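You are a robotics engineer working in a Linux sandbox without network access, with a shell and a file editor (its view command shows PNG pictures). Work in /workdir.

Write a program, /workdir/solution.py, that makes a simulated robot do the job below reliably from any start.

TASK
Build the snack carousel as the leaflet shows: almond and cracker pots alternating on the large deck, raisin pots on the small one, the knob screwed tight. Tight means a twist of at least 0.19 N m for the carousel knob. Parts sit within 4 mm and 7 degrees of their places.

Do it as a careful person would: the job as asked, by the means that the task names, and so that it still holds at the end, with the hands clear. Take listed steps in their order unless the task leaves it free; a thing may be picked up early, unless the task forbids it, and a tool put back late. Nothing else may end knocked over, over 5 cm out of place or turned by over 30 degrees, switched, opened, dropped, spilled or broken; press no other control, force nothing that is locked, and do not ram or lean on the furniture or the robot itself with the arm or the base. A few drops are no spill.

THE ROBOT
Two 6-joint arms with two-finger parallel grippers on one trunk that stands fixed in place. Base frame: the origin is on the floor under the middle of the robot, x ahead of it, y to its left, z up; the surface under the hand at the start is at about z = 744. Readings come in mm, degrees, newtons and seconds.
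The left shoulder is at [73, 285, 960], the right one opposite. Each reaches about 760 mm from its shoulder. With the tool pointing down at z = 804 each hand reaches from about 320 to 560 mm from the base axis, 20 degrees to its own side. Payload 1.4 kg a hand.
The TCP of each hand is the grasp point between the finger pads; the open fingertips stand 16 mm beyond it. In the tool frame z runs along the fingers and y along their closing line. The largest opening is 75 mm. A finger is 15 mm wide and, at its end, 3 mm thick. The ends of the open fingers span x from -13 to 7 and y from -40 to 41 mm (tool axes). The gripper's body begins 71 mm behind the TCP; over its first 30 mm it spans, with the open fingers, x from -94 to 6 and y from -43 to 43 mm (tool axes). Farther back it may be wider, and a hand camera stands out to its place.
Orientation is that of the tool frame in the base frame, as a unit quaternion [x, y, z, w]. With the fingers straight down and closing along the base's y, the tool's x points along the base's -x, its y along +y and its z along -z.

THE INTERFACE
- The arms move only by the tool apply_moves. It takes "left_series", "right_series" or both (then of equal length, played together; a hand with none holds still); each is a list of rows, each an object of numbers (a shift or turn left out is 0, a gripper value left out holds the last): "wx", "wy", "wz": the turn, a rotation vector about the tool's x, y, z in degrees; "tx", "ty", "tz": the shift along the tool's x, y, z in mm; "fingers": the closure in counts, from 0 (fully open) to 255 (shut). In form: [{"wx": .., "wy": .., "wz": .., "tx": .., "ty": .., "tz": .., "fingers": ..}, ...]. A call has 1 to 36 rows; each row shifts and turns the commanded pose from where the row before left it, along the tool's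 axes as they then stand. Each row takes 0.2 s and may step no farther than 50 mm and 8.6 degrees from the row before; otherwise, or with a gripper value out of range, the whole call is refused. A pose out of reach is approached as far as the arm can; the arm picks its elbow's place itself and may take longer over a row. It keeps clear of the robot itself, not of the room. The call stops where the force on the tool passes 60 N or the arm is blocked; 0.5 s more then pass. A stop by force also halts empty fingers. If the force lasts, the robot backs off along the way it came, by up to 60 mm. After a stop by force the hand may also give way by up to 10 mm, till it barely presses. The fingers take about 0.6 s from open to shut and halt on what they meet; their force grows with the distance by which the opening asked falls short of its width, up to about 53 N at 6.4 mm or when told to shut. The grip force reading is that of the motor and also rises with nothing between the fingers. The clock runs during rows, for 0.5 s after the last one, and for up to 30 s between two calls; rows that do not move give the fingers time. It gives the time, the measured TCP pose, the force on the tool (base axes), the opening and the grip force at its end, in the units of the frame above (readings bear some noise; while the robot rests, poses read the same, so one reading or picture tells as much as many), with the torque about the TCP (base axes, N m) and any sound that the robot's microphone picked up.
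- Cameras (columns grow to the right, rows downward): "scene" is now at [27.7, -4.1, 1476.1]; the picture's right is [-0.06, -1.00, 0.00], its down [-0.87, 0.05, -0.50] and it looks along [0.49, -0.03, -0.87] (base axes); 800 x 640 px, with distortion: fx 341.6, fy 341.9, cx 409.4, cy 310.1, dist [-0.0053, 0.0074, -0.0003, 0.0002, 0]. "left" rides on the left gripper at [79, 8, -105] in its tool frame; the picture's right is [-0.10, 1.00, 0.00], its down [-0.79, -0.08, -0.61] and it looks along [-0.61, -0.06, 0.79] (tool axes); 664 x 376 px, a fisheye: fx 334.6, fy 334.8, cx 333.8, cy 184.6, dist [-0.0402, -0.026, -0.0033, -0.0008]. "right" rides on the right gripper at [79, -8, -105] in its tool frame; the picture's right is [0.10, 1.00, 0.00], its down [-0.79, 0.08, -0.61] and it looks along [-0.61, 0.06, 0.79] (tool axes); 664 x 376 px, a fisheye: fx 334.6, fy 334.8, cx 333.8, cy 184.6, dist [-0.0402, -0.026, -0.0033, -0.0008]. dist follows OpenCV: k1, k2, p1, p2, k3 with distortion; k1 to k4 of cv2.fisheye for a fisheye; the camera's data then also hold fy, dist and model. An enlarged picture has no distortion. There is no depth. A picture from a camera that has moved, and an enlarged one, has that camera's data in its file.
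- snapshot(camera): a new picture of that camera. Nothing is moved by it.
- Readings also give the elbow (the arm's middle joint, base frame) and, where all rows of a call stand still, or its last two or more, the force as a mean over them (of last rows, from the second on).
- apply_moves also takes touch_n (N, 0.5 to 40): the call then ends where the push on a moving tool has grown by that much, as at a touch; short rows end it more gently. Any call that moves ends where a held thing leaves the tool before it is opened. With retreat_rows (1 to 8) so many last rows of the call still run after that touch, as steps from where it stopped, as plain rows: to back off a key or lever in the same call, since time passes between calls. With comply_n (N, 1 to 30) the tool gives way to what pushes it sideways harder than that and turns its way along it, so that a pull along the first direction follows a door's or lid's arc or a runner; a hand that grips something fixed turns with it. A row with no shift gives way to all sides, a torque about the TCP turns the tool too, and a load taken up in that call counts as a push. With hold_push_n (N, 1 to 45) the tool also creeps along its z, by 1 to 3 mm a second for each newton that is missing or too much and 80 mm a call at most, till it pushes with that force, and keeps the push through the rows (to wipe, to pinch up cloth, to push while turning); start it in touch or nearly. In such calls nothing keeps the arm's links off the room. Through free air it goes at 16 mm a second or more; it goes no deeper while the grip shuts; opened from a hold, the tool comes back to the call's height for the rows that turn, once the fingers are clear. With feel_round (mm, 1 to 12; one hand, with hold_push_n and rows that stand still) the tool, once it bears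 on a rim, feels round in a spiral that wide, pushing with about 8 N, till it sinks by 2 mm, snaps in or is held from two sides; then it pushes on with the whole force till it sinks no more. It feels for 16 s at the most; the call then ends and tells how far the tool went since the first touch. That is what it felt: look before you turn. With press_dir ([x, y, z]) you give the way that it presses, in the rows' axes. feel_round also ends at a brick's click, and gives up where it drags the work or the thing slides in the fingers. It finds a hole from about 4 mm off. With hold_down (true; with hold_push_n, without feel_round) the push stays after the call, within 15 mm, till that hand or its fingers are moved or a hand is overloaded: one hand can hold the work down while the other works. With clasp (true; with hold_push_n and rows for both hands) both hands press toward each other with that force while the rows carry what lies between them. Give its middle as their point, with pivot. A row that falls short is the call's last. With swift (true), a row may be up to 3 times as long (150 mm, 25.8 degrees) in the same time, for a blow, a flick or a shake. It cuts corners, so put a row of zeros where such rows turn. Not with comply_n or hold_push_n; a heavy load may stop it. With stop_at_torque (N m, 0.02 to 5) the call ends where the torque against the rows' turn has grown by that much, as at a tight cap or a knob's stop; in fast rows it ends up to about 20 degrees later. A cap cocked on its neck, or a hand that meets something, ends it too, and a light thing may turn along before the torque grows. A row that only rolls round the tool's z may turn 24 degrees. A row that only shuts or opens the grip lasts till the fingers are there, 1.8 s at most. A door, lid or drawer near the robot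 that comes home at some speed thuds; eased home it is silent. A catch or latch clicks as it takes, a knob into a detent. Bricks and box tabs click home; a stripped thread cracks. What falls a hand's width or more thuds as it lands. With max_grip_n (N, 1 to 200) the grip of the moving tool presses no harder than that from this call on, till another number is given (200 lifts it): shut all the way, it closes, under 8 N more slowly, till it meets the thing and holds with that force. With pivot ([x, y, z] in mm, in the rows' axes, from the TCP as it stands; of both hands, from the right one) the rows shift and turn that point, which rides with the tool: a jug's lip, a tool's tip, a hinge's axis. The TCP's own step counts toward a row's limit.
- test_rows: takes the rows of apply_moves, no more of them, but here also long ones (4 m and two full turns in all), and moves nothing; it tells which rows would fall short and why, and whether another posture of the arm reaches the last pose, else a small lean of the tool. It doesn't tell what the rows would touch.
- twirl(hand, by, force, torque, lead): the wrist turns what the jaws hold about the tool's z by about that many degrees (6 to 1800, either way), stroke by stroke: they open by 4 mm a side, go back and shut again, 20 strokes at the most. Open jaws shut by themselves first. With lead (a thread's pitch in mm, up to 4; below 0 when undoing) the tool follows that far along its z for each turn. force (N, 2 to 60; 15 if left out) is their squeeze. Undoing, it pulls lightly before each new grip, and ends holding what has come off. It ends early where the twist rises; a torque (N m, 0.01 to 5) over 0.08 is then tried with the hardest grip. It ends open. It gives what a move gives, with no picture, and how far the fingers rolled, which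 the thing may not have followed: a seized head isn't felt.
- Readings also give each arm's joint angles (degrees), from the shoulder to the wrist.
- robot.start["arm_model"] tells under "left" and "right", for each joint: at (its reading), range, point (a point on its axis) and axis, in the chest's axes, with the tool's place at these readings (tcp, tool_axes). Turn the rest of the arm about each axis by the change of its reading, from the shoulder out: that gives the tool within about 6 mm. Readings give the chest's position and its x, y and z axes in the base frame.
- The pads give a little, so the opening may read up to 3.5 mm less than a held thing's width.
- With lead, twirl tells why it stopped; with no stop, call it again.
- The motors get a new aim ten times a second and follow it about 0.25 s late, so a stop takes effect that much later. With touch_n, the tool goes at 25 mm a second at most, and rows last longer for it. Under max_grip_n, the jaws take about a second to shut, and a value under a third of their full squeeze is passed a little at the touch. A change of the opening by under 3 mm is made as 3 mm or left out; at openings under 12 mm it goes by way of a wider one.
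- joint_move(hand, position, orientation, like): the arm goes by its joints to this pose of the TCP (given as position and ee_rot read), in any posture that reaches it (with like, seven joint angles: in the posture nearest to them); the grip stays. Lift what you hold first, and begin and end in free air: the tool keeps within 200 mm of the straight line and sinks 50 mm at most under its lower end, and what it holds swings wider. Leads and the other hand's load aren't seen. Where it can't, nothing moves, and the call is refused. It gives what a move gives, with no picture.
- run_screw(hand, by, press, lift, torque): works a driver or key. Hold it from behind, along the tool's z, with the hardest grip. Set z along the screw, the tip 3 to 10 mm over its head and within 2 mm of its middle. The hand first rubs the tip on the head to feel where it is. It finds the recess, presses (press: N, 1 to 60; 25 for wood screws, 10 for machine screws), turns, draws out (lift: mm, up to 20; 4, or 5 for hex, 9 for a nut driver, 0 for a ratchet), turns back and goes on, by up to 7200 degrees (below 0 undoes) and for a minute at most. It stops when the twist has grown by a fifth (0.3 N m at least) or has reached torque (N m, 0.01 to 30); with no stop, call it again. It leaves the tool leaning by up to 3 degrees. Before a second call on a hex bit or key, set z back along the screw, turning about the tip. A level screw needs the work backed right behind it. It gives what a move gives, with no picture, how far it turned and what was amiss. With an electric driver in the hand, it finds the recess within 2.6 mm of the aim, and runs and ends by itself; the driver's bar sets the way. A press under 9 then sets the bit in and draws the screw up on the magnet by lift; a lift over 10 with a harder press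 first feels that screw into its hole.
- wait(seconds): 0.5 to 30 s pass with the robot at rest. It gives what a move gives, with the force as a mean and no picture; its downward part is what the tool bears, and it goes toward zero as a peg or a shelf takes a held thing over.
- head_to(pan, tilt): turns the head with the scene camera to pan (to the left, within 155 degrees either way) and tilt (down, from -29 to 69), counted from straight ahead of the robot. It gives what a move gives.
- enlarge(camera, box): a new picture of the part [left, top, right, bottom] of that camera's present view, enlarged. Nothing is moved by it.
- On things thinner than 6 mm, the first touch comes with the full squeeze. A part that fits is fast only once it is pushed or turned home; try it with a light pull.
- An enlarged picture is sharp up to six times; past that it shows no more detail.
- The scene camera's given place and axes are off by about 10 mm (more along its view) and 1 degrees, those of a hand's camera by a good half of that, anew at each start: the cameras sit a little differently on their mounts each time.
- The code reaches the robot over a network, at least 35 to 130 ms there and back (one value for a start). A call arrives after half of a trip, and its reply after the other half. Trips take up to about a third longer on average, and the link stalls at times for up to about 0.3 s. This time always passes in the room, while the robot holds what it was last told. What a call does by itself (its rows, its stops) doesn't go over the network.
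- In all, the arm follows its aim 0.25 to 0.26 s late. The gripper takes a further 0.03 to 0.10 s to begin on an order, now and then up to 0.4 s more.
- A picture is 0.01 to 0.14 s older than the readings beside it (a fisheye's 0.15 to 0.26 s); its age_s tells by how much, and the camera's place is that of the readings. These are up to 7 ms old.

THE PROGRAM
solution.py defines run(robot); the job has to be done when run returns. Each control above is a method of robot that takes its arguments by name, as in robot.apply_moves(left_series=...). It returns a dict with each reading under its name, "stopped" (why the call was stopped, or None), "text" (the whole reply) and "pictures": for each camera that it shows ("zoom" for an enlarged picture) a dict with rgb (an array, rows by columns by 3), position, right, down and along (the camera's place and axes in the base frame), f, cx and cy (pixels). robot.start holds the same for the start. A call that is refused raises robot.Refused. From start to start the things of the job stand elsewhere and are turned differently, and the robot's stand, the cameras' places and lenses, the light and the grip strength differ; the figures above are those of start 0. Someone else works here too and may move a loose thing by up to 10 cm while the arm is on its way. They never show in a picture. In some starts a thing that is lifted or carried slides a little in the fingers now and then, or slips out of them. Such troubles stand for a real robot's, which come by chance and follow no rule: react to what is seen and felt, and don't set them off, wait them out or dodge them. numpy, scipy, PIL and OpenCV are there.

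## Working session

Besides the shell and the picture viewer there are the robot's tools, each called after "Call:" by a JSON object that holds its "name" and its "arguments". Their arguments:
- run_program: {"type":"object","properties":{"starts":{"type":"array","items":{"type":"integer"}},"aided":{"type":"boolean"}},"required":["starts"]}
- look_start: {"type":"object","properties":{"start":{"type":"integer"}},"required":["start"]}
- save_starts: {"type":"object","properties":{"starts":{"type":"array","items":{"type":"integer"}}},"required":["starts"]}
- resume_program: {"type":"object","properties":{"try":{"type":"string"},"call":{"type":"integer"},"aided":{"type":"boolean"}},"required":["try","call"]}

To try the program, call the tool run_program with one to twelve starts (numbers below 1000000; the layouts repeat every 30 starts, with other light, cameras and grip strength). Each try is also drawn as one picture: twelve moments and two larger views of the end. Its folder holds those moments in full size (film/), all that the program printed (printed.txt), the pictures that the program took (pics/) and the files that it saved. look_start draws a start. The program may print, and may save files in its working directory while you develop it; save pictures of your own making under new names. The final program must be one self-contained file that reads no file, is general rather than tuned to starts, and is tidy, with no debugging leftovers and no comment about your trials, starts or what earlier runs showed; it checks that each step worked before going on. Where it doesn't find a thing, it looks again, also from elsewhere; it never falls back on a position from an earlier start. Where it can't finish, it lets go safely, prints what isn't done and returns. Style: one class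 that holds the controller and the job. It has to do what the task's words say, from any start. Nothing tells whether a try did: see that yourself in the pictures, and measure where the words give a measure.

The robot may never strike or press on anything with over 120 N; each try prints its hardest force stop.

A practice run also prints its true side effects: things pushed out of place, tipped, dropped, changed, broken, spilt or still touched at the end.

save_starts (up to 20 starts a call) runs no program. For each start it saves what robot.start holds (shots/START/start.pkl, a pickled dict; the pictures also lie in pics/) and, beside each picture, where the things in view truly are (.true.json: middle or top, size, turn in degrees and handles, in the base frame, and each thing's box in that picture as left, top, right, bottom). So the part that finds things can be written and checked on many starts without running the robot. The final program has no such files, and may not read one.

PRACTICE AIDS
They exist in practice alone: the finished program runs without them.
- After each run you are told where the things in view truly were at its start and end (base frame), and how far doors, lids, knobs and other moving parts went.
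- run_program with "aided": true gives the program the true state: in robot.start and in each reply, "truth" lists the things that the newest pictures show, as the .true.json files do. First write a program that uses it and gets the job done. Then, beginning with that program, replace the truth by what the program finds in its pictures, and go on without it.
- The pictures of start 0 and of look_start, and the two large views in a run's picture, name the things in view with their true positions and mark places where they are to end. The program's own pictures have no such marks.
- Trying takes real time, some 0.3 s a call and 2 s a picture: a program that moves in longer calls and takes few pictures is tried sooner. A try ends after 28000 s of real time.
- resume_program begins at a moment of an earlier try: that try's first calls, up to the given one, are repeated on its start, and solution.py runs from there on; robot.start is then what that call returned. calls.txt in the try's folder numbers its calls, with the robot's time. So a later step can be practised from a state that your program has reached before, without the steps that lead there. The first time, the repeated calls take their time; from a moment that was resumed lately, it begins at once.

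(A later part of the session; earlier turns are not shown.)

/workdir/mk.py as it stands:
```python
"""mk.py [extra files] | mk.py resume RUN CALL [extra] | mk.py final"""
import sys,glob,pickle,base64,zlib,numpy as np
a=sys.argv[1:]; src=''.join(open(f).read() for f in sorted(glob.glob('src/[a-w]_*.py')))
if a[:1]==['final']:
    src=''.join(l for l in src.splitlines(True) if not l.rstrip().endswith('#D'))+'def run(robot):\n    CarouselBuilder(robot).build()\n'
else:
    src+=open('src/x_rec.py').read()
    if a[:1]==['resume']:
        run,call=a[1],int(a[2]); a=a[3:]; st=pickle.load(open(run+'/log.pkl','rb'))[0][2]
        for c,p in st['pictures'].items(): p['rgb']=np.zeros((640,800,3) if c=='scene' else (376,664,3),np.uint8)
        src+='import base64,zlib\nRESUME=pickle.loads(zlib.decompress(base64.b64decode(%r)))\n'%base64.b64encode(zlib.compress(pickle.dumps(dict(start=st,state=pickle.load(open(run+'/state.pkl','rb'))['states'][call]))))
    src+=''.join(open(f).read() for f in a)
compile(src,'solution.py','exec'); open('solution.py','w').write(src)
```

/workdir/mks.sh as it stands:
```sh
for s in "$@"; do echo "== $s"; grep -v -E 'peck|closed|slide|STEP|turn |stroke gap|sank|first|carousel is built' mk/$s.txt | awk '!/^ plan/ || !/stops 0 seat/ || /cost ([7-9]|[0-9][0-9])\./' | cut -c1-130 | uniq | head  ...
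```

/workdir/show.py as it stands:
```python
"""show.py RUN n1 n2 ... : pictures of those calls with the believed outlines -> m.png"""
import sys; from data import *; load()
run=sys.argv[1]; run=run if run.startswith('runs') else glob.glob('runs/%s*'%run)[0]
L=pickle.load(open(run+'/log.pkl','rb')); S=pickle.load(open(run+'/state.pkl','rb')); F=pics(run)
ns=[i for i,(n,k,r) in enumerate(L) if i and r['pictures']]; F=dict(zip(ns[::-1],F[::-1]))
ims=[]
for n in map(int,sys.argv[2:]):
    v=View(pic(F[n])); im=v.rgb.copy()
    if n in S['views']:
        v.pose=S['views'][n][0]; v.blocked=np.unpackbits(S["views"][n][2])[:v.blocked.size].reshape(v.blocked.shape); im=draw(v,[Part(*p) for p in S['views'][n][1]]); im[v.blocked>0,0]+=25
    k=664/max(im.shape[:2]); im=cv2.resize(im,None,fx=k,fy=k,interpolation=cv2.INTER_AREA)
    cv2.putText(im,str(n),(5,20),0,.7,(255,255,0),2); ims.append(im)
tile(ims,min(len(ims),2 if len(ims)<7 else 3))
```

```bash
cd /workdir && grep -n -B16 -A14 "did not go over the post" runs/024_start40/printed.txt | cut -c1-150; grep -n -B8 -A3 "fingers missed" runs/024_start82/printed.txt | cut -c1-150
```

```text
199-   see 502 + raisin pot 0.00/0.00 [0.2 0.5 0.2] 
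200-   see 496 + foot 0.00/0.00 [-0.7 -0.5 -0.3] 
201-   hold 499+0.85/1.0 502+0.89/1.0 496+0.81/0.9 [-0.9 -0.4  1.9] [-0.1  0.2 -0.2]
202-   peck [-0.7  0.4] [ 3.2 -0.3 -1.8]
203-   peck [-0.7  0.4] [ 1.9 -0.  -4.1]
204-   peck [-0.3  0.2] [ 0.5 -1.8  0.6]
205-   peck [-0.3  0.2] [ 1.  -0.4  0.5]
206-   peck [-1.3  0.8] [-0.2 -1.1 -0. ]
207-   peck [0.  1.2] [ 1.4 -0.1  0.4]
208-   peck [-1.  -0.5] [ 0.7 -1.7  0.8]
209-   peck [ 0.9 -0.5] [ 1.4 -0.5  1. ]
210-   peck [-1.2  1.9] [-0.5  0.  -2.7]
211-   peck [-2.2  0.2] [ 0.5 -0.8 -0.1]
212-   !! call 533 the left tool went since the first touch: [0.4, 0.3, -3.4] [589.6, -23.6, 937.9] [205.1, -337.1, 1155.9] 898.6
213-   !! call 533 stopped in row 3 (left hand): it sank and bears again, or is held from two sides; the comm [589.6, -23.6, 937.9] [205.1, -337.1, 11
214-   felt [ 1.2 -0.4 -3.9]
215:Trouble (small deck): the small deck did not go over the post
216-STEP small deck 1 call 535 t 900.2
217-   see 543 + raisin pot 0.00/0.00 [-0.2 -0.3 -0.3] 
218-   see 546 + raisin pot 0.00/0.00 [ 0.1  0.5 -0.1] 
219-   see 540 + foot 0.00/0.00 [-0.   0.4 -0.4] 
220-   hold 543+0.83/0.9 546+0.81/1.0 540+0.71/0.9 [ 0.3 -0.4 -1.5] [-3.   7.3 -2.8]
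221-   peck [-0.7  0.4] [-0.4 -0.5 -4.9]
222-   peck [-0.3  0.2] [ 1.  -0.1 -5.3]
223-   slide [0.5 0.1 3.3] [ 0.3  0.  -0.3]
224-   slide [ 0.  -1.3  2.1] [ 2.  -0.5  0.7]
225-   slide [0.5 0.7 2.8] [-4.4  2.   0.2]
226-   see 560 + foot 0.52/0.17 [1.3 0.7 0.5] 
227-   sits 0.90 off 0.5 tilt 0.1
228-STEP pot 0 call 560 t 937.4
229- plan right raisin pot [ 560. -298.  770.] tilt 0 lean -35 hold 0 cost 3.5 take 2.9 stops 0 seat
202-   peck [-0.6 -0.5] [ 0.  -0.1 -6.4]
203-   turn -40 of -42 share 0.0 [ 0.9 -2.2  0.5]
204-   see 434 + cracker pot 0.83/0.94 [0.8 1.1 0.1] 
205-   sits 0.83 off 1.4 tilt 1.7
206-STEP pot 0 call 434 t 922.2
207- plan right almond pot [ 603. -217.  777.] tilt 16 lean 0 hold 0 cost 2.5 take 2.0 stops 0 seat
208-   see 438 + almond pot 0.55/1.00 [-1.1  1.2 -0. ] low 0.55 almond pot
209-  closed 54.8/51.0 [ 1.6 -0.7  4.1]
210:Trouble (pot): the fingers missed the almond pot
211-STEP pot 1 call 443 t 937.5
212-   see 452 + almond pot 0.28/0.03 [-0.5  0.6  0.1] 
213-   see 455 + almond pot 0.79/0.67 [0.5 0.1 0.2] 
```

```bash
cd /workdir && export OMP_NUM_THREADS=1 OPENBLAS_NUM_THREADS=1 && python3 mk.py && python3 mock2.py 024_start49 > mk/49.txt; ./mks.sh 49; python3 -m pyflakes solution.py 2>/dev/null | head
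```

```text
== 49
   route gap 22 slack -8.2 [21.  18.1]
   route gap 22 slack -2.2 [27.  14.9]
   route gap 22 slack -1.0 [14.7 27. ]
   route gap 22 slack 2.4 [24.1 17. ]
   route gap 22 slack -1.8 [27.  23.6]
   route gap 22 slack -8.2 [24.8 27. ]
   strokes right 142.5 45.00000000000001
MOCK 024_start49 369 calls 732 s, cpu 107
```

Call:
{"name": "run_program", "arguments": {"starts": [139,143,140,121,122,123,124,127]}}

```text
start 139: the program ran to its end; ended at 1573 s after 805 calls; force stops 0; side effects: none; picture: runs/027_start139/film.png
truly, at the start (base frame, mm): thrust bearing middle [387.0, -204.0, 751.0], turned -80.0 degrees; large deck middle [352.0, 250.0, 765.0], turned -93.0 degrees; almond pot middle [497.0, -280.0, 777.0], turned -10.0 degrees; cracker pot middle [579.0, -255.0, 777.0], turned 20.0 degrees; almond pot middle [581.0, -425.0, 777.0], turned 130.0 degrees; cracker pot middle [591.0, -323.0, 777.0], turned 36.0 degrees; almond pot middle [346.0, -386.0, 760.0], turned -87.0 degrees; cracker pot middle [463.0, -191.0, 777.0], turned -150.0 degrees; long spacer middle [401.0, -287.0, 766.0], turned -80.0 degrees; small deck middle [421.0, 462.0, 763.0], turned -30.0 degrees; raisin pot middle [622.0, -514.0, 769.0], turned -107.0 degrees; raisin pot middle [491.0, -356.0, 769.0], turned -70.0 degrees; raisin pot middle [455.0, -491.0, 769.0], turned -171.0 degrees; short spacer middle [515.0, -151.0, 754.0], turned 135.0 degrees; brass collar middle [475.0, -427.0, 750.0], turned 31.0 degrees; carousel knob middle [554.0, -491.0, 766.0], turned 56.0 degrees
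truly, at the end (base frame, mm): large deck middle [462.0, -23.0, 792.0], turned -158.0 degrees; almond pot middle [435.0, 46.0, 812.0], turned 86.0 degrees; cracker pot middle [509.0, 36.0, 812.0], turned -157.0 degrees; almond pot middle [536.0, -34.0, 812.0], turned -89.0 degrees; cracker pot middle [491.0, -92.0, 812.0], turned -18.0 degrees; almond pot middle [417.0, -82.0, 812.0], turned 142.0 degrees; cracker pot middle [388.0, -12.0, 812.0], turned 129.0 degrees; small deck middle [461.0, -23.0, 873.0], turned -95.0 degrees; raisin pot middle [407.0, -17.0, 888.0], turned -58.0 degrees; raisin pot middle [492.0, 22.0, 888.0], turned 58.0 degrees; raisin pot middle [485.0, -71.0, 888.0], turned -114.0 degrees; short spacer middle [461.0, -24.0, 901.0], turned 148.0 degrees; brass collar middle [462.0, -24.0, 916.0], turned 133.0 degrees; carousel knob middle [461.0, -23.0, 944.0], turned 57.0 degrees
0.3 -0.3 -1.5] gap 2.2
The carousel is built and its knob is tight.
                                                                                                                                                                                                                                                                                                                                                                                                                                                                                                                                                                                                                                                                                                                                                                                                                                                                                                                                                                                                                                                                                                                                                                                                                                                                                                                                                                                                                                                                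                                                                                                                                                                                                                                                                                                                                                                                                                                                                                                                                                                                                                                                                                                                                                                                                                                                                                                                                                                                                                                
END t 1572.8 real 2744 cpu 215

start 143: the program ran to its end; ended at 1789 s after 921 calls; force stops 0; side effects: none; picture: runs/027_start143/film.png
truly, at the start (base frame, mm): thrust bearing middle [363.0, 19.0, 744.0], turned -86.0 degrees; large deck middle [447.0, 297.0, 766.0], turned -67.0 degrees; almond pot middle [546.0, -97.0, 776.0], turned 3.0 degrees; cracker pot middle [603.0, -246.0, 772.0], turned 76.0 degrees; almond pot middle [557.0, -328.0, 776.0], turned 123.0 degrees; cracker pot middle [321.0, -218.0, 761.0], turned 97.0 degrees; almond pot middle [479.0, -178.0, 776.0], turned -117.0 degrees; cracker pot middle [475.0, -101.0, 776.0], turned -157.0 degrees; long spacer middle [523.0, -44.0, 757.0], turned -167.0 degrees; small deck middle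 [430.0, 539.0, 764.0], turned 62.0 degrees; raisin pot middle [417.0, -385.0, 769.0], turned -98.0 degrees; raisin pot middle [468.0, -41.0, 760.0], turned 180.0 degrees; raisin pot middle [470.0, -317.0, 769.0], turned -151.0 degrees; short spacer middle [370.0, -55.0, 746.0], turned 175.0 degrees; brass collar middle [442.0, -441.0, 751.0], turned 127.0 degrees; carousel knob middle [523.0, -501.0, 757.0], turned 114.0 degrees
truly, at the end (base frame, mm): large deck middle [484.0, 73.0, 790.0], turned -89.0 degrees; almond pot middle [450.0, 132.0, 809.0], turned -123.0 degrees; cracker pot middle [520.0, 13.0, 809.0], turned 27.0 degrees; almond pot middle [450.0, 14.0, 809.0], turned 25.0 degrees; cracker pot middle [416.0, 73.0, 809.0], turned -21.0 degrees; small deck middle [484.0, 73.0, 865.0], turned 152.0 degrees; raisin pot middle [434.0, 71.0, 879.0], turned -55.0 degrees; raisin pot middle [505.0, 116.0, 879.0], turned -92.0 degrees; raisin pot middle [523.0, 73.0, 882.0], turned -167.0 degrees; short spacer middle [484.0, 72.0, 891.0], turned -67.0 degrees; brass collar middle [484.0, 73.0, 904.0], turned -71.0 degrees; carousel knob middle [484.0, 72.0, 930.0], turned -71.0 degrees
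 [1.  0.5 0.2] gap 3.4
The carousel is built and its knob is tight.
                                                                                                                                                                                                                                                                                                                                                                                                                                                                                                                                                                                                                                                                                                                                                                                                                                                                                                                                                                                                                                                                                                                                                                                                                                                                                                                                                                                                                                                                                                                                                                                                                                                                                                                                                                                                                                                                                                                                                                                                                                                                                                                                                                                                                                                                                                                                                                                                                            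                                                                    
END t 1789.2 real 3193 cpu 276

start 140: the program ran to its end; ended at 1857 s after 981 calls; force stops 0; side effects: none; picture: runs/027_start140/film.png
truly, at the start (base frame, mm): thrust bearing middle [448.0, -75.0, 750.0], turned -89.0 degrees; large deck middle [486.0, 336.0, 764.0], turned -75.0 degrees; almond pot middle [667.0, -92.0, 774.0], turned 10.0 degrees; cracker pot middle [696.0, -149.0, 760.0], turned -89.0 degrees; almond pot middle [534.0, -361.0, 776.0], turned 25.0 degrees; cracker pot middle [437.0, -200.0, 776.0], turned 149.0 degrees; almond pot middle [528.0, -157.0, 776.0], turned -119.0 degrees; cracker pot middle [528.0, -20.0, 775.0], turned 94.0 degrees; long spacer middle [607.0, -36.0, 766.0], turned -53.0 degrees; small deck middle [452.0, 566.0, 762.0], turned -81.0 degrees; raisin pot middle [499.0, -436.0, 769.0], turned -7.0 degrees; raisin pot middle [519.0, -259.0, 769.0], turned 46.0 degrees; raisin pot middle [442.0, -369.0, 769.0], turned -63.0 degrees; short spacer middle [438.0, -5.0, 747.0], turned -10.0 degrees; brass collar middle [601.0, -369.0, 749.0], turned -35.0 degrees; carousel knob middle [629.0, -448.0, 766.0], turned -100.0 degrees
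truly, at the end (base frame, mm): large deck middle [541.0, 93.0, 792.0], turned 121.0 degrees; almond pot middle [477.0, 55.0, 812.0], turned -1.0 degrees; cracker pot middle [543.0, 17.0, 812.0], turned -127.0 degrees; almond pot middle [607.0, 57.0, 812.0], turned 152.0 degrees; almond pot middle [540.0, 168.0, 812.0], turned 113.0 degrees; cracker pot middle [476.0, 129.0, 812.0], turned -83.0 degrees; small deck middle [541.0, 93.0, 874.0], turned -125.0 degrees; raisin pot middle [589.0, 117.0, 889.0], turned 83.0 degrees; raisin pot middle [537.0, 41.0, 889.0], turned 69.0 degrees; raisin pot middle [497.0, 125.0, 889.0], turned 29.0 degrees; short spacer middle [541.0, 93.0, 902.0], turned -16.0 degrees; brass collar middle [540.0, 93.0, 917.0], turned -24.0 degrees; carousel knob middle [541.0, 93.0, 946.0], turned -118.0 degrees
0.8  5.1  0.1] gap 3.9
The carousel is built and its knob is tight.
                                                                                                                                                                                                                                                                                                                                                                                                                                                                                                                                                                                                                                                                                                                                                                                                                                                                                                                                                                                                                                                                                                                                                                                                                                                                                                                                                                                                                                                                                                                                       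                                                                                                                                                                                                                                                                                                                                                                                                                                                                                                                                                                                                                                                                                                                                                                                                                                                                                                                                                         
END t 1856.8 real 3190 cpu 351

start 121: the program ran to its end; ended at 245 s after 129 calls; force stops 0; side effects: carousel short is still touched; picture: runs/027_start121/film.png
truly, at the start (base frame, mm): thrust bearing middle [376.0, -144.0, 756.0], turned -131.0 degrees; large deck middle [452.0, 207.0, 769.0], turned 175.0 degrees; almond pot middle [583.0, -126.0, 776.0], turned 36.0 degrees; cracker pot middle [546.0, -255.0, 780.0], turned -151.0 degrees; almond pot middle [524.0, -410.0, 780.0], turned 116.0 degrees; cracker pot middle [360.0, -293.0, 780.0], turned 79.0 degrees; almond pot middle [463.0, -249.0, 780.0], turned -124.0 degrees; cracker pot middle [469.0, -171.0, 780.0], turned -164.0 degrees; long spacer middle [334.0, -225.0, 752.0], turned 88.0 degrees; small deck middle [460.0, 469.0, 767.0], turned -39.0 degrees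; raisin pot middle [518.0, -489.0, 773.0], turned 156.0 degrees; raisin pot middle [511.0, -326.0, 773.0], turned 4.0 degrees; raisin pot middle [452.0, -405.0, 773.0], turned -44.0 degrees; short spacer middle [481.0, -106.0, 750.0], turned 177.0 degrees; brass collar middle [344.0, -439.0, 755.0], turned 122.0 degrees; carousel knob middle [402.0, -486.0, 770.0], turned 7.0 degrees
truly, at the end (base frame, mm): thrust bearing middle [494.0, -2.0, 769.0], turned -132.0 degrees; large deck middle [452.0, 207.0, 769.0], turned 175.0 degrees; almond pot middle [583.0, -126.0, 776.0], turned 37.0 degrees; cracker pot middle [547.0, -256.0, 780.0], turned -152.0 degrees; cracker pot middle [361.0, -293.0, 780.0], turned 79.0 degrees; almond pot middle [464.0, -250.0, 780.0], turned -124.0 degrees; cracker pot middle [470.0, -171.0, 780.0], turned -164.0 degrees; long spacer middle [334.0, -225.0, 752.0], turned 88.0 degrees; small deck middle [460.0, 469.0, 767.0], turned -39.0 degrees; raisin pot middle [512.0, -327.0, 773.0], turned 4.0 degrees; short spacer middle [499.0, -96.0, 1038.0], turned 176.0 degrees; marble foot middle [495.0, -2.0, 835.0], turned -94.0 degrees; snack carousel leaflet middle [732.0, -20.0, 873.0], turned -94.0 degrees; jar board middle [459.0, -329.0, 749.0], turned -94.0 degrees
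short spacer, put on the collar, put on the knob, screw the knob tight
                                                                                                                                                                                                                                                                                                                                                                                                                                                                                                                                                                                                                                                                                                                                                                                                                                                                                                                                                                                                                                                                                                                                                                                                                                                                                                                                                                                                                                                                                                                                                                                                                                                                                                                                                                                                                                                                                                                                                                                                                                                                                                                                                                                                                                                                                                                                                                                                                         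                                                                       
END t 244.7 real 354 cpu 38

start 122: the program ran to its end; ended at 1547 s after 771 calls; force stops 0; side effects: none; picture: runs/027_start122/film.png
truly, at the start (base frame, mm): thrust bearing middle [474.0, -216.0, 745.0], turned 105.0 degrees; large deck middle [464.0, 218.0, 757.0], turned 23.0 degrees; almond pot middle [625.0, -257.0, 763.0], turned 75.0 degrees; cracker pot middle [571.0, -366.0, 768.0], turned 86.0 degrees; almond pot middle [620.0, -445.0, 764.0], turned -13.0 degrees; cracker pot middle [399.0, -115.0, 759.0], turned -83.0 degrees; almond pot middle [503.0, -288.0, 768.0], turned -120.0 degrees; cracker pot middle [572.0, -158.0, 764.0], turned 27.0 degrees; long spacer middle [434.0, -287.0, 758.0], turned -90.0 degrees; small deck middle [462.0, 452.0, 755.0], turned 113.0 degrees; raisin pot middle [436.0, -537.0, 761.0], turned 135.0 degrees; raisin pot middle [482.0, -371.0, 761.0], turned -145.0 degrees; raisin pot middle [453.0, -461.0, 761.0], turned 24.0 degrees; short spacer middle [503.0, -144.0, 739.0], turned -176.0 degrees; brass collar middle [613.0, -501.0, 739.0], turned 20.0 degrees; carousel knob middle [512.0, -533.0, 758.0], turned 0.0 degrees
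truly, at the end (base frame, mm): large deck middle [511.0, -23.0, 781.0], turned 83.0 degrees; cracker pot middle [552.0, 30.0, 799.0], turned 147.0 degrees; almond pot middle [472.0, -77.0, 799.0], turned 59.0 degrees; cracker pot middle [445.0, -15.0, 799.0], turned 172.0 degrees; almond pot middle [486.0, 38.0, 799.0], turned -22.0 degrees; cracker pot middle [539.0, -84.0, 799.0], turned -50.0 degrees; small deck middle [511.0, -24.0, 854.0], turned -93.0 degrees; raisin pot middle [531.0, -68.0, 868.0], turned 28.0 degrees; raisin pot middle [538.0, 16.0, 868.0], turned -178.0 degrees; raisin pot middle [462.0, -20.0, 868.0], turned 63.0 degrees; short spacer middle [511.0, -24.0, 879.0], turned 98.0 degrees; brass collar middle [510.0, -24.0, 893.0], turned 112.0 degrees; carousel knob middle [511.0, -24.0, 918.0], turned -61.0 degrees
0.2  3.   0. ] gap 2.6
The carousel is built and its knob is tight.
                                                                                                                                                                                                                                                                                                                                                                                                                                                                                                                                                                                                                                                                                                                                                                                                                                                                                                                                                                                                                                                                                                                                                                                                                                                                                                                                                                                                                                                                                                                                   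                                                                                                                                                                                                                                                                                                                                                                                                                                                                                                                                                                                                                                                                                                                                                                                                                                                                                                                                                             
END t 1546.1 real 2744 cpu 162

start 123: the program ran to its end; ended at 1521 s after 808 calls; force stops 0; side effects: none; picture: runs/027_start123/film.png
truly, at the start (base frame, mm): thrust bearing middle [415.0, -68.0, 738.0], turned 138.0 degrees; large deck middle [504.0, 283.0, 759.0], turned -103.0 degrees; almond pot middle [637.0, -104.0, 766.0], turned 117.0 degrees; cracker pot middle [592.0, -193.0, 770.0], turned 42.0 degrees; almond pot middle [557.0, -363.0, 770.0], turned -130.0 degrees; cracker pot middle [620.0, -270.0, 770.0], turned 34.0 degrees; almond pot middle [524.0, -196.0, 770.0], turned -118.0 degrees; cracker pot middle [533.0, -59.0, 761.0], turned 135.0 degrees; long spacer middle [425.0, -144.0, 760.0], turned -87.0 degrees; small deck middle [484.0, 522.0, 757.0], turned -31.0 degrees; raisin pot middle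 [680.0, -410.0, 751.0], turned 95.0 degrees; raisin pot middle [527.0, -270.0, 763.0], turned -78.0 degrees; raisin pot middle [438.0, -401.0, 763.0], turned -167.0 degrees; short spacer middle [442.0, -301.0, 750.0], turned -134.0 degrees; brass collar middle [541.0, -451.0, 746.0], turned 100.0 degrees; carousel knob middle [418.0, -467.0, 752.0], turned 38.0 degrees
truly, at the end (base frame, mm): large deck middle [535.0, 52.0, 783.0], turned -3.0 degrees; almond pot middle [532.0, -13.0, 801.0], turned 166.0 degrees; cracker pot middle [539.0, 119.0, 801.0], turned -47.0 degrees; almond pot middle [480.0, 88.0, 801.0], turned 14.0 degrees; cracker pot middle [477.0, 22.0, 801.0], turned 91.0 degrees; cracker pot middle [590.0, 17.0, 801.0], turned 175.0 degrees; small deck middle [535.0, 52.0, 855.0], turned 53.0 degrees; raisin pot middle [492.0, 32.0, 868.0], turned 176.0 degrees; raisin pot middle [541.0, 98.0, 868.0], turned 100.0 degrees; raisin pot middle [573.0, 23.0, 868.0], turned -51.0 degrees; short spacer middle [535.0, 52.0, 879.0], turned -116.0 degrees; brass collar middle [535.0, 52.0, 892.0], turned -160.0 degrees; carousel knob middle [535.0, 52.0, 918.0], turned -71.0 degrees
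 [0.9 1.8 0.1] gap 3.4
The carousel is built and its knob is tight.
                                                                                                                                                                                                                                                                                                                                                                                                                                                                                                                                                                                                                                                                                                                                                                                                                                                                                                                                                                                                                                                                                                                                                                                                                                                                                                                                                                                                                                                                                                                                                                                                                                                                                                                                                                                                                                                                                                                                                                                                                                                                                                                                                                                                                                                                                                                                                                                                                            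                                                                    
END t 1520.9 real 2723 cpu 177

start 124: the program ran to its end; ended at 1710 s after 796 calls; force stops 0; side effects: none; picture: runs/027_start124/film.png
truly, at the start (base frame, mm): thrust bearing middle [358.0, -182.0, 748.0], turned 25.0 degrees; large deck middle [492.0, 200.0, 763.0], turned 82.0 degrees; almond pot middle [465.0, -131.0, 773.0], turned -103.0 degrees; cracker pot middle [535.0, -251.0, 773.0], turned 36.0 degrees; almond pot middle [458.0, -389.0, 773.0], turned 93.0 degrees; cracker pot middle [530.0, -328.0, 773.0], turned 76.0 degrees; almond pot middle [464.0, -246.0, 773.0], turned -124.0 degrees; cracker pot middle [358.0, -349.0, 773.0], turned -121.0 degrees; long spacer middle [587.0, -189.0, 754.0], turned -112.0 degrees; small deck middle [618.0, 452.0, 761.0], turned 150.0 degrees; raisin pot middle [520.0, -449.0, 766.0], turned -128.0 degrees; raisin pot middle [428.0, -324.0, 766.0], turned -81.0 degrees; raisin pot middle [456.0, -535.0, 762.0], turned 153.0 degrees; short spacer middle [363.0, -263.0, 752.0], turned -47.0 degrees; brass collar middle [368.0, -411.0, 748.0], turned 100.0 degrees; carousel knob middle [399.0, -506.0, 763.0], turned -1.0 degrees
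truly, at the end (base frame, mm): large deck middle [499.0, -2.0, 787.0], turned 26.0 degrees; almond pot middle [469.0, 60.0, 806.0], turned 135.0 degrees; cracker pot middle [430.0, 3.0, 806.0], turned -34.0 degrees; almond pot middle [460.0, -61.0, 806.0], turned 26.0 degrees; cracker pot middle [529.0, -65.0, 806.0], turned 168.0 degrees; small deck middle [497.0, -2.0, 863.0], turned -91.0 degrees; raisin pot middle [521.0, -45.0, 876.0], turned 176.0 degrees; raisin pot middle [522.0, 41.0, 876.0], turned 39.0 degrees; raisin pot middle [447.0, 0.0, 876.0], turned -80.0 degrees; short spacer middle [497.0, -2.0, 888.0], turned 103.0 degrees; brass collar middle [497.0, -3.0, 902.0], turned 8.0 degrees; carousel knob middle [498.0, -2.0, 928.0], turned -23.0 degrees
1.9  1.2  0.1] gap 2.3
The carousel is built and its knob is tight.
                                                                                                                                                                                                                                                                                                                                                                                                                                                                                                                                                                                                                                                                                                                                                                                                                                                                                                                                                                                                                                                                                                                                                                                                                                                                                                                                                                                                                                                                                                                                                                                                            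                                                                                                                                                                                                                                                                                                                                                                                                                                                                                                                                                                                                                                                                                                                                                                                                                                                                                    
END t 1709.3 real 2938 cpu 260

start 127: the program ran to its end; ended at 1478 s after 744 calls; force stops 0; side effects: none; picture: runs/027_start127/film.png
truly, at the start (base frame, mm): thrust bearing middle [457.0, -213.0, 754.0], turned -85.0 degrees; large deck middle [457.0, 199.0, 767.0], turned -79.0 degrees; almond pot middle [595.0, -175.0, 777.0], turned -64.0 degrees; cracker pot middle [602.0, -277.0, 777.0], turned 45.0 degrees; almond pot middle [663.0, -452.0, 774.0], turned -55.0 degrees; cracker pot middle [608.0, -352.0, 777.0], turned 85.0 degrees; almond pot middle [505.0, -350.0, 777.0], turned 177.0 degrees; cracker pot middle [526.0, -208.0, 777.0], turned -155.0 degrees; long spacer middle [504.0, -268.0, 767.0], turned -161.0 degrees; small deck middle [420.0, 439.0, 765.0], turned -110.0 degrees; raisin pot middle [660.0, -558.0, 762.0], turned 20.0 degrees; raisin pot middle [411.0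, -112.0, 762.0], turned -44.0 degrees; raisin pot middle [470.0, -431.0, 770.0], turned 95.0 degrees; short spacer middle [452.0, -383.0, 757.0], turned 75.0 degrees; brass collar middle [418.0, -466.0, 744.0], turned 111.0 degrees; carousel knob middle [533.0, -537.0, 767.0], turned -78.0 degrees
truly, at the end (base frame, mm): large deck middle [529.0, -32.0, 791.0], turned -7.0 degrees; almond pot middle [536.0, 34.0, 809.0], turned -131.0 degrees; cracker pot middle [476.0, 9.0, 809.0], turned 170.0 degrees; almond pot middle [467.0, -57.0, 809.0], turned 14.0 degrees; cracker pot middle [521.0, -98.0, 809.0], turned 154.0 degrees; almond pot middle [582.0, -71.0, 809.0], turned -139.0 degrees; small deck middle [529.0, -32.0, 864.0], turned -132.0 degrees; raisin pot middle [492.0, 0.0, 877.0], turned 178.0 degrees; raisin pot middle [517.0, -79.0, 877.0], turned 27.0 degrees; raisin pot middle [575.0, -17.0, 877.0], turned 156.0 degrees; short spacer middle [529.0, -32.0, 889.0], turned 121.0 degrees; brass collar middle [529.0, -33.0, 902.0], turned -163.0 degrees; carousel knob middle [529.0, -32.0, 928.0], turned 28.0 degrees
 [0.2 0.3 0.2] gap 2.9
The carousel is built and its knob is tight.
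                                                                                                                                                                                                                                                                                                                                                                                                                                                                                                                                                                                                                                                                                                                                                                                                                                                                                                                                                                                                                                                                                                                                                                                                                                                                                                                                                                                                                                                                                                                                                                                                                                                                                                                                                                                                                                                                                                                                                                                                                                                                                                                                                                                                                                                                                                                                                                                                                                                                                                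
END t 1477.1 real 2751 cpu 167
```

```bash
cd /workdir && for s in 139 143 140 121 122 123 124 127; do echo == $s; grep -nE "Trouble|Not done|!!|lost|Traceback" runs/027_start$s/printed.txt | grep -v "torque against\|the twist" | cut -c1-170 | uniq | head -12; done; tail -n 32 runs/027_start121/printed.txt | cut -c1-170 | head -14
```

```text
== 139
184:   lost raisin pot [ 466.7 -482.1  774.1]
185:   lost raisin pot [ 466.7 -482.1  774.1]
186:Trouble (pot): something is not where it was
248:   !! call 578 stopped in row 9 (right hand): the held thing left the tool; the commanded pose is now the [219.0, 350.4, 1167.4] [529.5, -339.8, 799.1] 1141.5
249:Trouble (knob): stopped in row 9 (right hand): the held thing left the tool; the commanded pose is now the measured one
308:   !! call 792 stopped in row 5 (right hand): the torque grew by the amount asked; the commanded pose is  [221.0, 354.1, 1168.3] [466.7, -36.6, 944.9] 1559.9
== 143
182:   !! call 427 the right tool went since the first touch: [-1.1, -0.1, -71.8] [213.0, 337.2, 1162.2] [473.9, 75.6, 881.4] 853.3
244:Trouble (pot): the raisin pot cannot be set there as it is held
246:Trouble (pot): the raisin pot cannot be set there as it is held
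351:   !! call 902 stopped in row 11 (left hand): the torque grew by the amount asked; the commanded pose is  [484.0, 75.4, 937.0] [223.2, -340.5, 1177.0] 1772.2
== 140
63:   lost cracker pot [538.5 -18.4 779. ]
80:   lost short spacer [ 400.  -280.   749.7]
81:Trouble (large deck): the short spacer did not stay where it was set down
118:   lost cracker pot [469.1 -89.  782. ]
119:   lost cracker pot [469.1 -89.  782. ]
120:Trouble (pot): something is not where it was
239:   !! call 572 stopped in row 4 (left hand): the held thing left the tool; the commanded pose is now the  [467.3, 512.9, 813.2] [205.0, -349.5, 1158.4] 1125.9
240:Trouble (small deck): stopped in row 4 (left hand): the held thing left the tool; the commanded pose is now the measured one
370:   !! call 945 stopped in row 10 (left hand): the torque grew by the amount asked; the commanded pose is  [541.4, 91.2, 945.8] [207.5, -347.0, 1156.4] 1820.7
373:   !! call 962 stopped in row 3 (left hand): the torque grew by the amount asked; the commanded pose is n [539.6, 94.4, 951.4] [207.5, -347.0, 1156.4] 1838.8
== 121
45:Trouble (large deck): the short spacer cannot be set there as it is held
47:Trouble (large deck): the large deck cannot be set there as it is held
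49:Trouble (large deck): there is no place to set the short spacer down
51:Trouble (large deck): the large deck cannot be set there as it is held
53:Trouble (large deck): there is no place to set the short spacer down
55:Trouble (large deck): the large deck cannot be set there as it is held
57:Trouble (large deck): there is no place to set the short spacer down
59:Trouble (large deck): the large deck cannot be set there as it is held
60:Trouble (letting go): there is no place to set the short spacer down
61:Trouble (letting go): there is no place to set the short spacer down
62:Trouble (letting go): there is no place to set the short spacer down
63:Not done: put on the large deck, put on the pot, put on the pot, put on the pot, put on the pot, put on the pot, put on the pot, put on the long spacer, put on the sma
== 122
281:   !! call 752 stopped in row 14 (right hand): the torque grew by the amount asked; the commanded pose is [214.7, 340.6, 1159.1] [510.9, -24.4, 924.8] 1526.9
== 123
294:   !! call 789 stopped in row 7 (left hand): the torque grew by the amount asked; the commanded pose is n [532.8, 53.8, 918.1] [204.5, -341.6, 1157.0] 1503.2
== 124
224:Trouble (pot): the pot did not go into its ring
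303:   !! call 778 stopped in row 23 (right hand): the torque grew by the amount asked; the commanded pose is [215.7, 335.3, 1167.3] [492.7, 6.9, 952.9] 1691.7
== 127
280:   !! call 725 stopped in row 30 (right hand): the torque grew by the amount asked; the commanded pose is [202.7, 334.8, 1157.2] [527.0, -30.4, 933.4] 1458.3
   slide [-0.2 -0.7  1. ] [-1.5  0.5 -1. ]
   see 102 + foot 0.74/0.53 [-1.9 -0.7 -0.1] low 0.53 bearing
   sits 0.53 off 2.6 tilt 0.1
   see 105 + foot 0.89/0.68 [ 1.9 -1.2  1.8] 
   see 108 + foot 0.84/0.82 [0.2 0.9 0.5] 
   see 111 + foot 0.91/0.74 [ 0.1 -0.5  0.1] 
   sits 0.51 off 1.0 tilt 1.7
STEP large deck 0 call 111 t 207.5
 plan right short spacer [ 474. -108.  749.] tilt 0 lean -5 hold 1 cost 7.9 take 1.8 stops 1 (array([ 330., -150.,  749.]), array([0., 0., 1.]))
   see 115 + cracker pot 0.25/0.48 [ 0.7 -1.1 -0.2] 
  closed 22.9/24.1 [-1.4  0.6 -2.9]
Trouble (large deck): the short spacer cannot be set there as it is held
STEP large deck 1 call 119 t 229.8
Trouble (large deck): the large deck cannot be set there as it is held
```

```bash
cd /workdir && awk '/STEP small deck/{p=1} p' runs/027_start143/printed.txt | grep -v "^   see .* + " | cut -c1-170 | head -60
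```

```text
STEP small deck 0 call 444 t 876.0
 plan left small deck [419. 545. 766.] tilt 0 lean -20 hold 1 cost 4.5 take 3.7 stops 0 seat
  closed 28.4/29.8 [-0.7  0.1 -0.5]
   hold 460+0.83/0.9 463+0.73/1.0 457+0.84/0.7 [-0.8  0.   0. ] [-0.2  0.3 -0.2]
   peck [-0.7  0.4] [-1.1  0.6 -9. ]
   peck [-0.4  0.2] [ 0.5 -0.4 -6.6]
   slide [-0.  -0.9  0.7] [ 4.4 -2.5 -0.8]
   slide [ 0.2 -0.1  2.1] [ 0.3  0.1 -0.7]
   slide [ 0.3 -0.1  2.8] [-0.4  0.4 -0.2]
   sits 0.89 off 0.6 tilt 0.2
STEP pot 0 call 476 t 935.4
 plan right raisin pot [ 452. -253.  772.] tilt 0 lean 25 hold 0 cost 3.3 take 2.7 stops 0 seat
  closed 38.5/39.7 [-0.6 -1.  -1.7]
   hold 492+0.80/0.5 495+0.81/0.7 489+0.86/0.7 [-0.5 -0.4  0.9] [ 0.1 -1.  -0.1]
   peck [-0.6 -0.5] [-0.9 -0.1 -7.6]
   turn 32 of 57 share -0.1 [-2.2  1.5  1.4]
   sits 0.92 off 0.8 tilt 1.8
STEP pot 0 call 505 t 989.1
 plan right raisin pot [ 466. -317.  772.] tilt 0 lean 15 hold 0 cost 3.5 take 2.7 stops 0 seat
  closed 38.7/39.7 [-2.   0.9 -0.6]
   see 517 - foot 0.18/0.19 [-0. -0. -0.] low 0.42 short spacer
   hold 520-0.46/0.3 523-0.15/0.6 517+0.86/0.7 [ 1.  -0.2  0.9] [-0.2  5.4 -0. ]
   peck [-0.6 -0.6] [ 1.2  0.3 -3.1]
   peck [-0.6 -0.6] [-0.4  0.  -4.4]
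   turn 76 of 131 share -0.1 [-1.1  1.   2.3]
   sits 0.49 off 1.2 tilt 2.3
   see 539 - raisin pot 0.41/0.97 [ 0. -0. -0.] low 0.41 raisin pot
   see 542 - raisin pot 0.35/0.94 [ 0.  0. -0.] low 0.25 raisin pot
   sits 0.48 off 3.7 tilt 5.9
STEP pot 0 call 545 t 1059.8
 plan right raisin pot [ 412. -386.  772.] tilt 0 lean 40 hold 0 cost 4.4 take 3.6 stops 0 seat
  closed 38.5/39.7 [-0.7 -0.3 -1. ]
   see 558 - foot 0.36/0.18 [0. 0. 0.] low 0.35 raisin pot
   hold 561-0.37/0.1 564-0.49/0.2 558+0.87/0.6 [ 2.7 -0.2  3.7] [-0.2 10.8 -0.3]
Trouble (pot): the raisin pot cannot be set there as it is held
STEP pot 1 call 566 t 1099.4
Trouble (pot): the raisin pot cannot be set there as it is held
STEP pot 2 call 567 t 1101.5
   see 572 - collar 0.00/0.00 [0. 0. 0.] 
   hold 575+0.70/0.5 578-0.31/0.1 572+0.91/0.6 [-2.7 -0.1 -3.1] [ -0.  -10.4  -0.2]
   see 589 - small deck 0.00/0.00 [ 0. -0. -0.] low 0.24 knob
   see 583 - collar 0.00/0.00 [0. 0. 0.] 
   hold 586+0.77/0.6 589+0.74/0.6 583+0.89/0.6 [ 0.4 -0.  -0.8] [ 0.  -1.6  0.2]
 plan right raisin pot [ 462. -271.  772.] tilt 0 lean -50 hold 0 cost 4.3 take 3.5 stops 0 seat
  closed 38.4/39.7 [1.4 1.1 1. ]
   see 611 - foot 0.28/0.16 [ 0. -0.  0.] 
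   hold 614+0.76/0.6 617+0.80/0.7 611-0.43/0.3 [ 0.8 -0.   1.4] [-0.1 -0.1  0.1]
   peck [-0.6 -0.6] [ 0.2 -0.2 -7.1]
   turn -23 of -24 share 0.4 [-1.4 -0.6  0.8]
   sits 0.81 off 0.7 tilt 0.8
STEP short spacer 0 call 628 t 1228.7
 plan left short spacer [362. -53. 749.] tilt 0 lean -20 hold 2 cost 5.0 take 3.4 stops 0 seat
  closed 22.3/23.8 [ 0.3  0.1 -1.4]
   hold 643+0.75/0.6 646-0.41/0.8 640+0.55/0.6 [-0.8  0.1 -0.9] [ 0.4 -0.4 -0.1]
   peck [-0.7  0.4] [ -1.3   0.5 -10.2]
   peck [-0.4  0.2] [ 0.3 -0.9 -8.1]
   slide [-0.  -0.7  1.4] [ 3.6 -1.4  1.7]
   sits 0.85 off 0.6 tilt 0.0
STEP collar 0 call 661 t 1284.9
 plan right collar [ 439. -442.  754.] tilt 0 lean -30 hold 3 cost 5.7 take 4.6 stops 0 seat
```

```bash
cd /workdir && export OMP_NUM_THREADS=1 && awk '/STEP pot 0 call 505/{p=1} p' runs/027_start143/printed.txt | cut -c1-170 | head -22; python3 show.py 027_start143 505 510 517 520 523 533 536 539 542
```

```text
STEP pot 0 call 505 t 989.1
 plan right raisin pot [ 466. -317.  772.] tilt 0 lean 15 hold 0 cost 3.5 take 2.7 stops 0 seat
   see 508 + raisin pot 0.83/1.00 [-4.   2.1 -0.5] low 0.30 collar
  closed 38.7/39.7 [-2.   0.9 -0.6]
   see 520 + small deck 0.90/0.75 [-0.1 -1.2 -0. ] 
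   see 523 + small deck 0.86/0.95 [ 0.3  0.8 -0. ] 
   see 517 - foot 0.18/0.19 [-0. -0. -0.] low 0.42 short spacer
   hold 520-0.46/0.3 523-0.15/0.6 517+0.86/0.7 [ 1.  -0.2  0.9] [-0.2  5.4 -0. ]
   peck [-0.6 -0.6] [ 1.2  0.3 -3.1]
   peck [-0.6 -0.6] [-0.4  0.  -4.4]
   turn 76 of 131 share -0.1 [-1.1  1.   2.3]
   see 535 + raisin pot 0.49/0.95 [-3.2  2.6 -1.6] low 0.14 raisin pot
   sits 0.49 off 1.2 tilt 2.3
   see 539 - raisin pot 0.41/0.97 [ 0. -0. -0.] low 0.41 raisin pot
   see 542 - raisin pot 0.35/0.94 [ 0.  0. -0.] low 0.25 raisin pot
   see 545 + raisin pot 0.49/0.99 [ 0.9  1.5 -0.4] low 0.23 raisin pot
   sits 0.48 off 3.7 tilt 5.9
STEP pot 0 call 545 t 1059.8
 plan right raisin pot [ 412. -386.  772.] tilt 0 lean 40 hold 0 cost 4.4 take 3.6 stops 0 seat
   see 548 + raisin pot 0.93/1.00 [ 2.   0.7 -0.6] 
  closed 38.5/39.7 [-0.7 -0.3 -1. ]
   see 561 + small deck 0.63/0.55 [0.7 0.  0.9] Traceback (most recent call last):
  File "/workdir/show.py", line 8, in <module>
    v=View(pic(F[n])); im=v.rgb.copy()
               ~^^^
KeyError: 510
```

View /workdir/m.png

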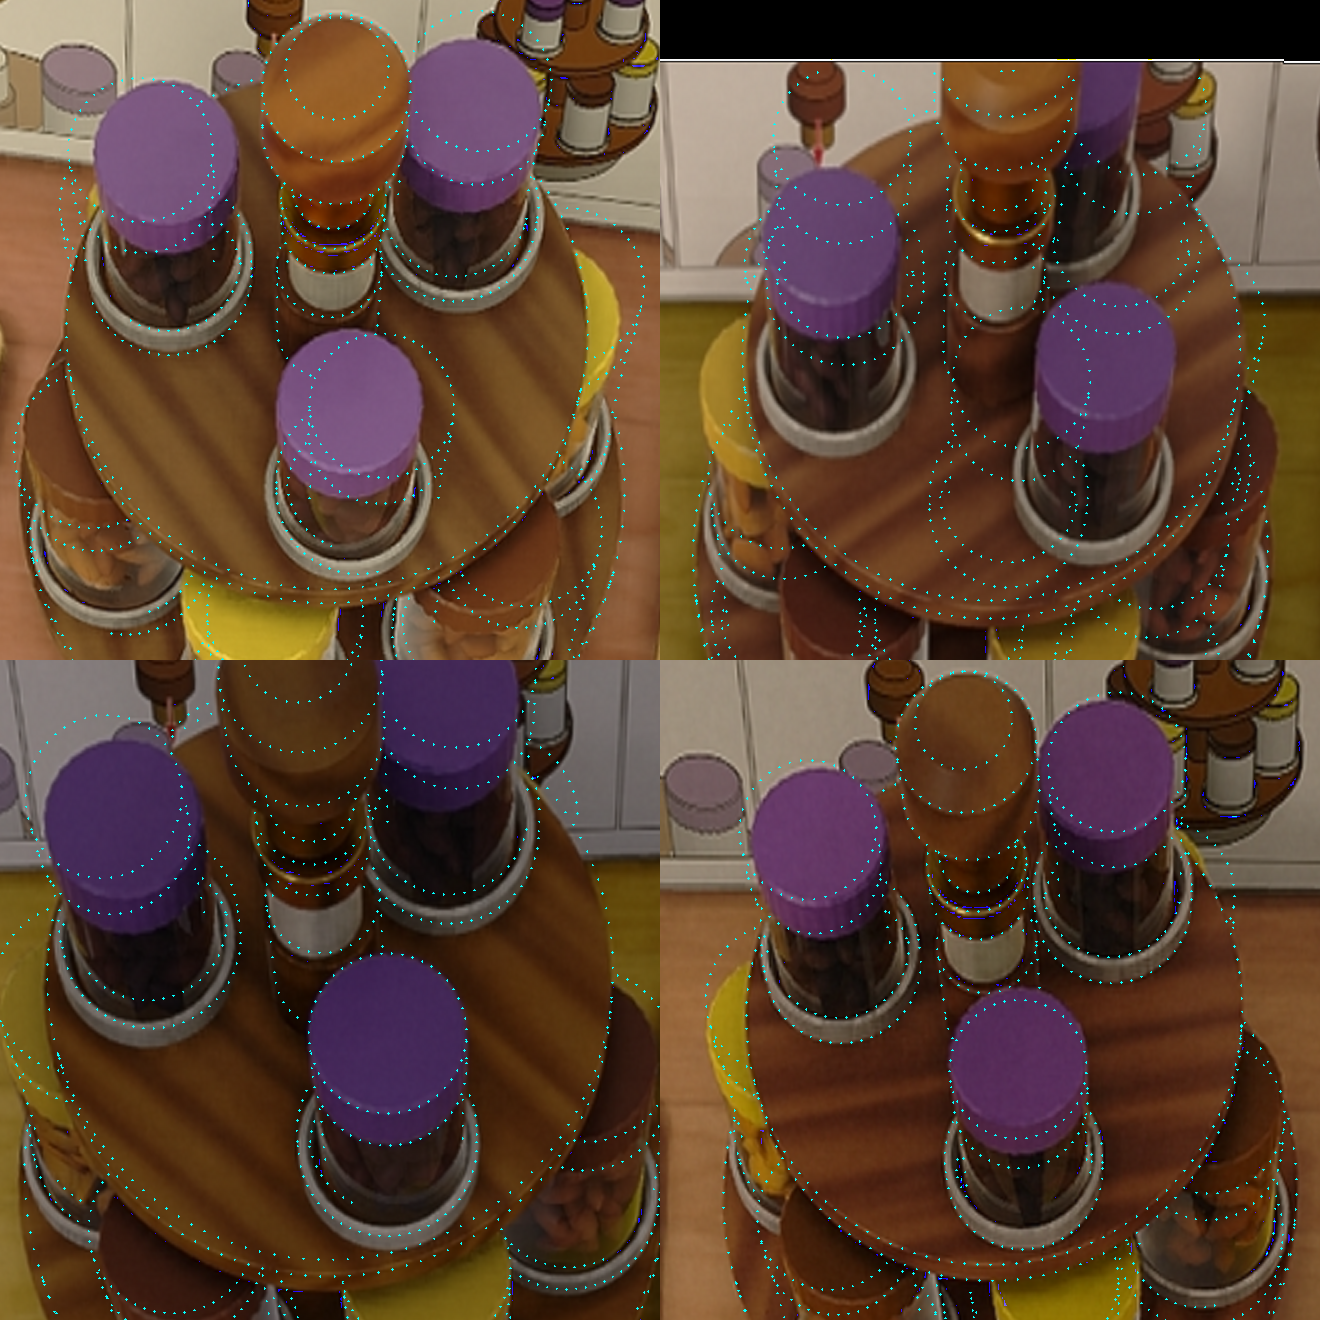

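```bash
cd /workdir && export OMP_NUM_THREADS=1 && python3 show.py 027_start143 520 523 517 535 539 545
```

```text
(no output)
```

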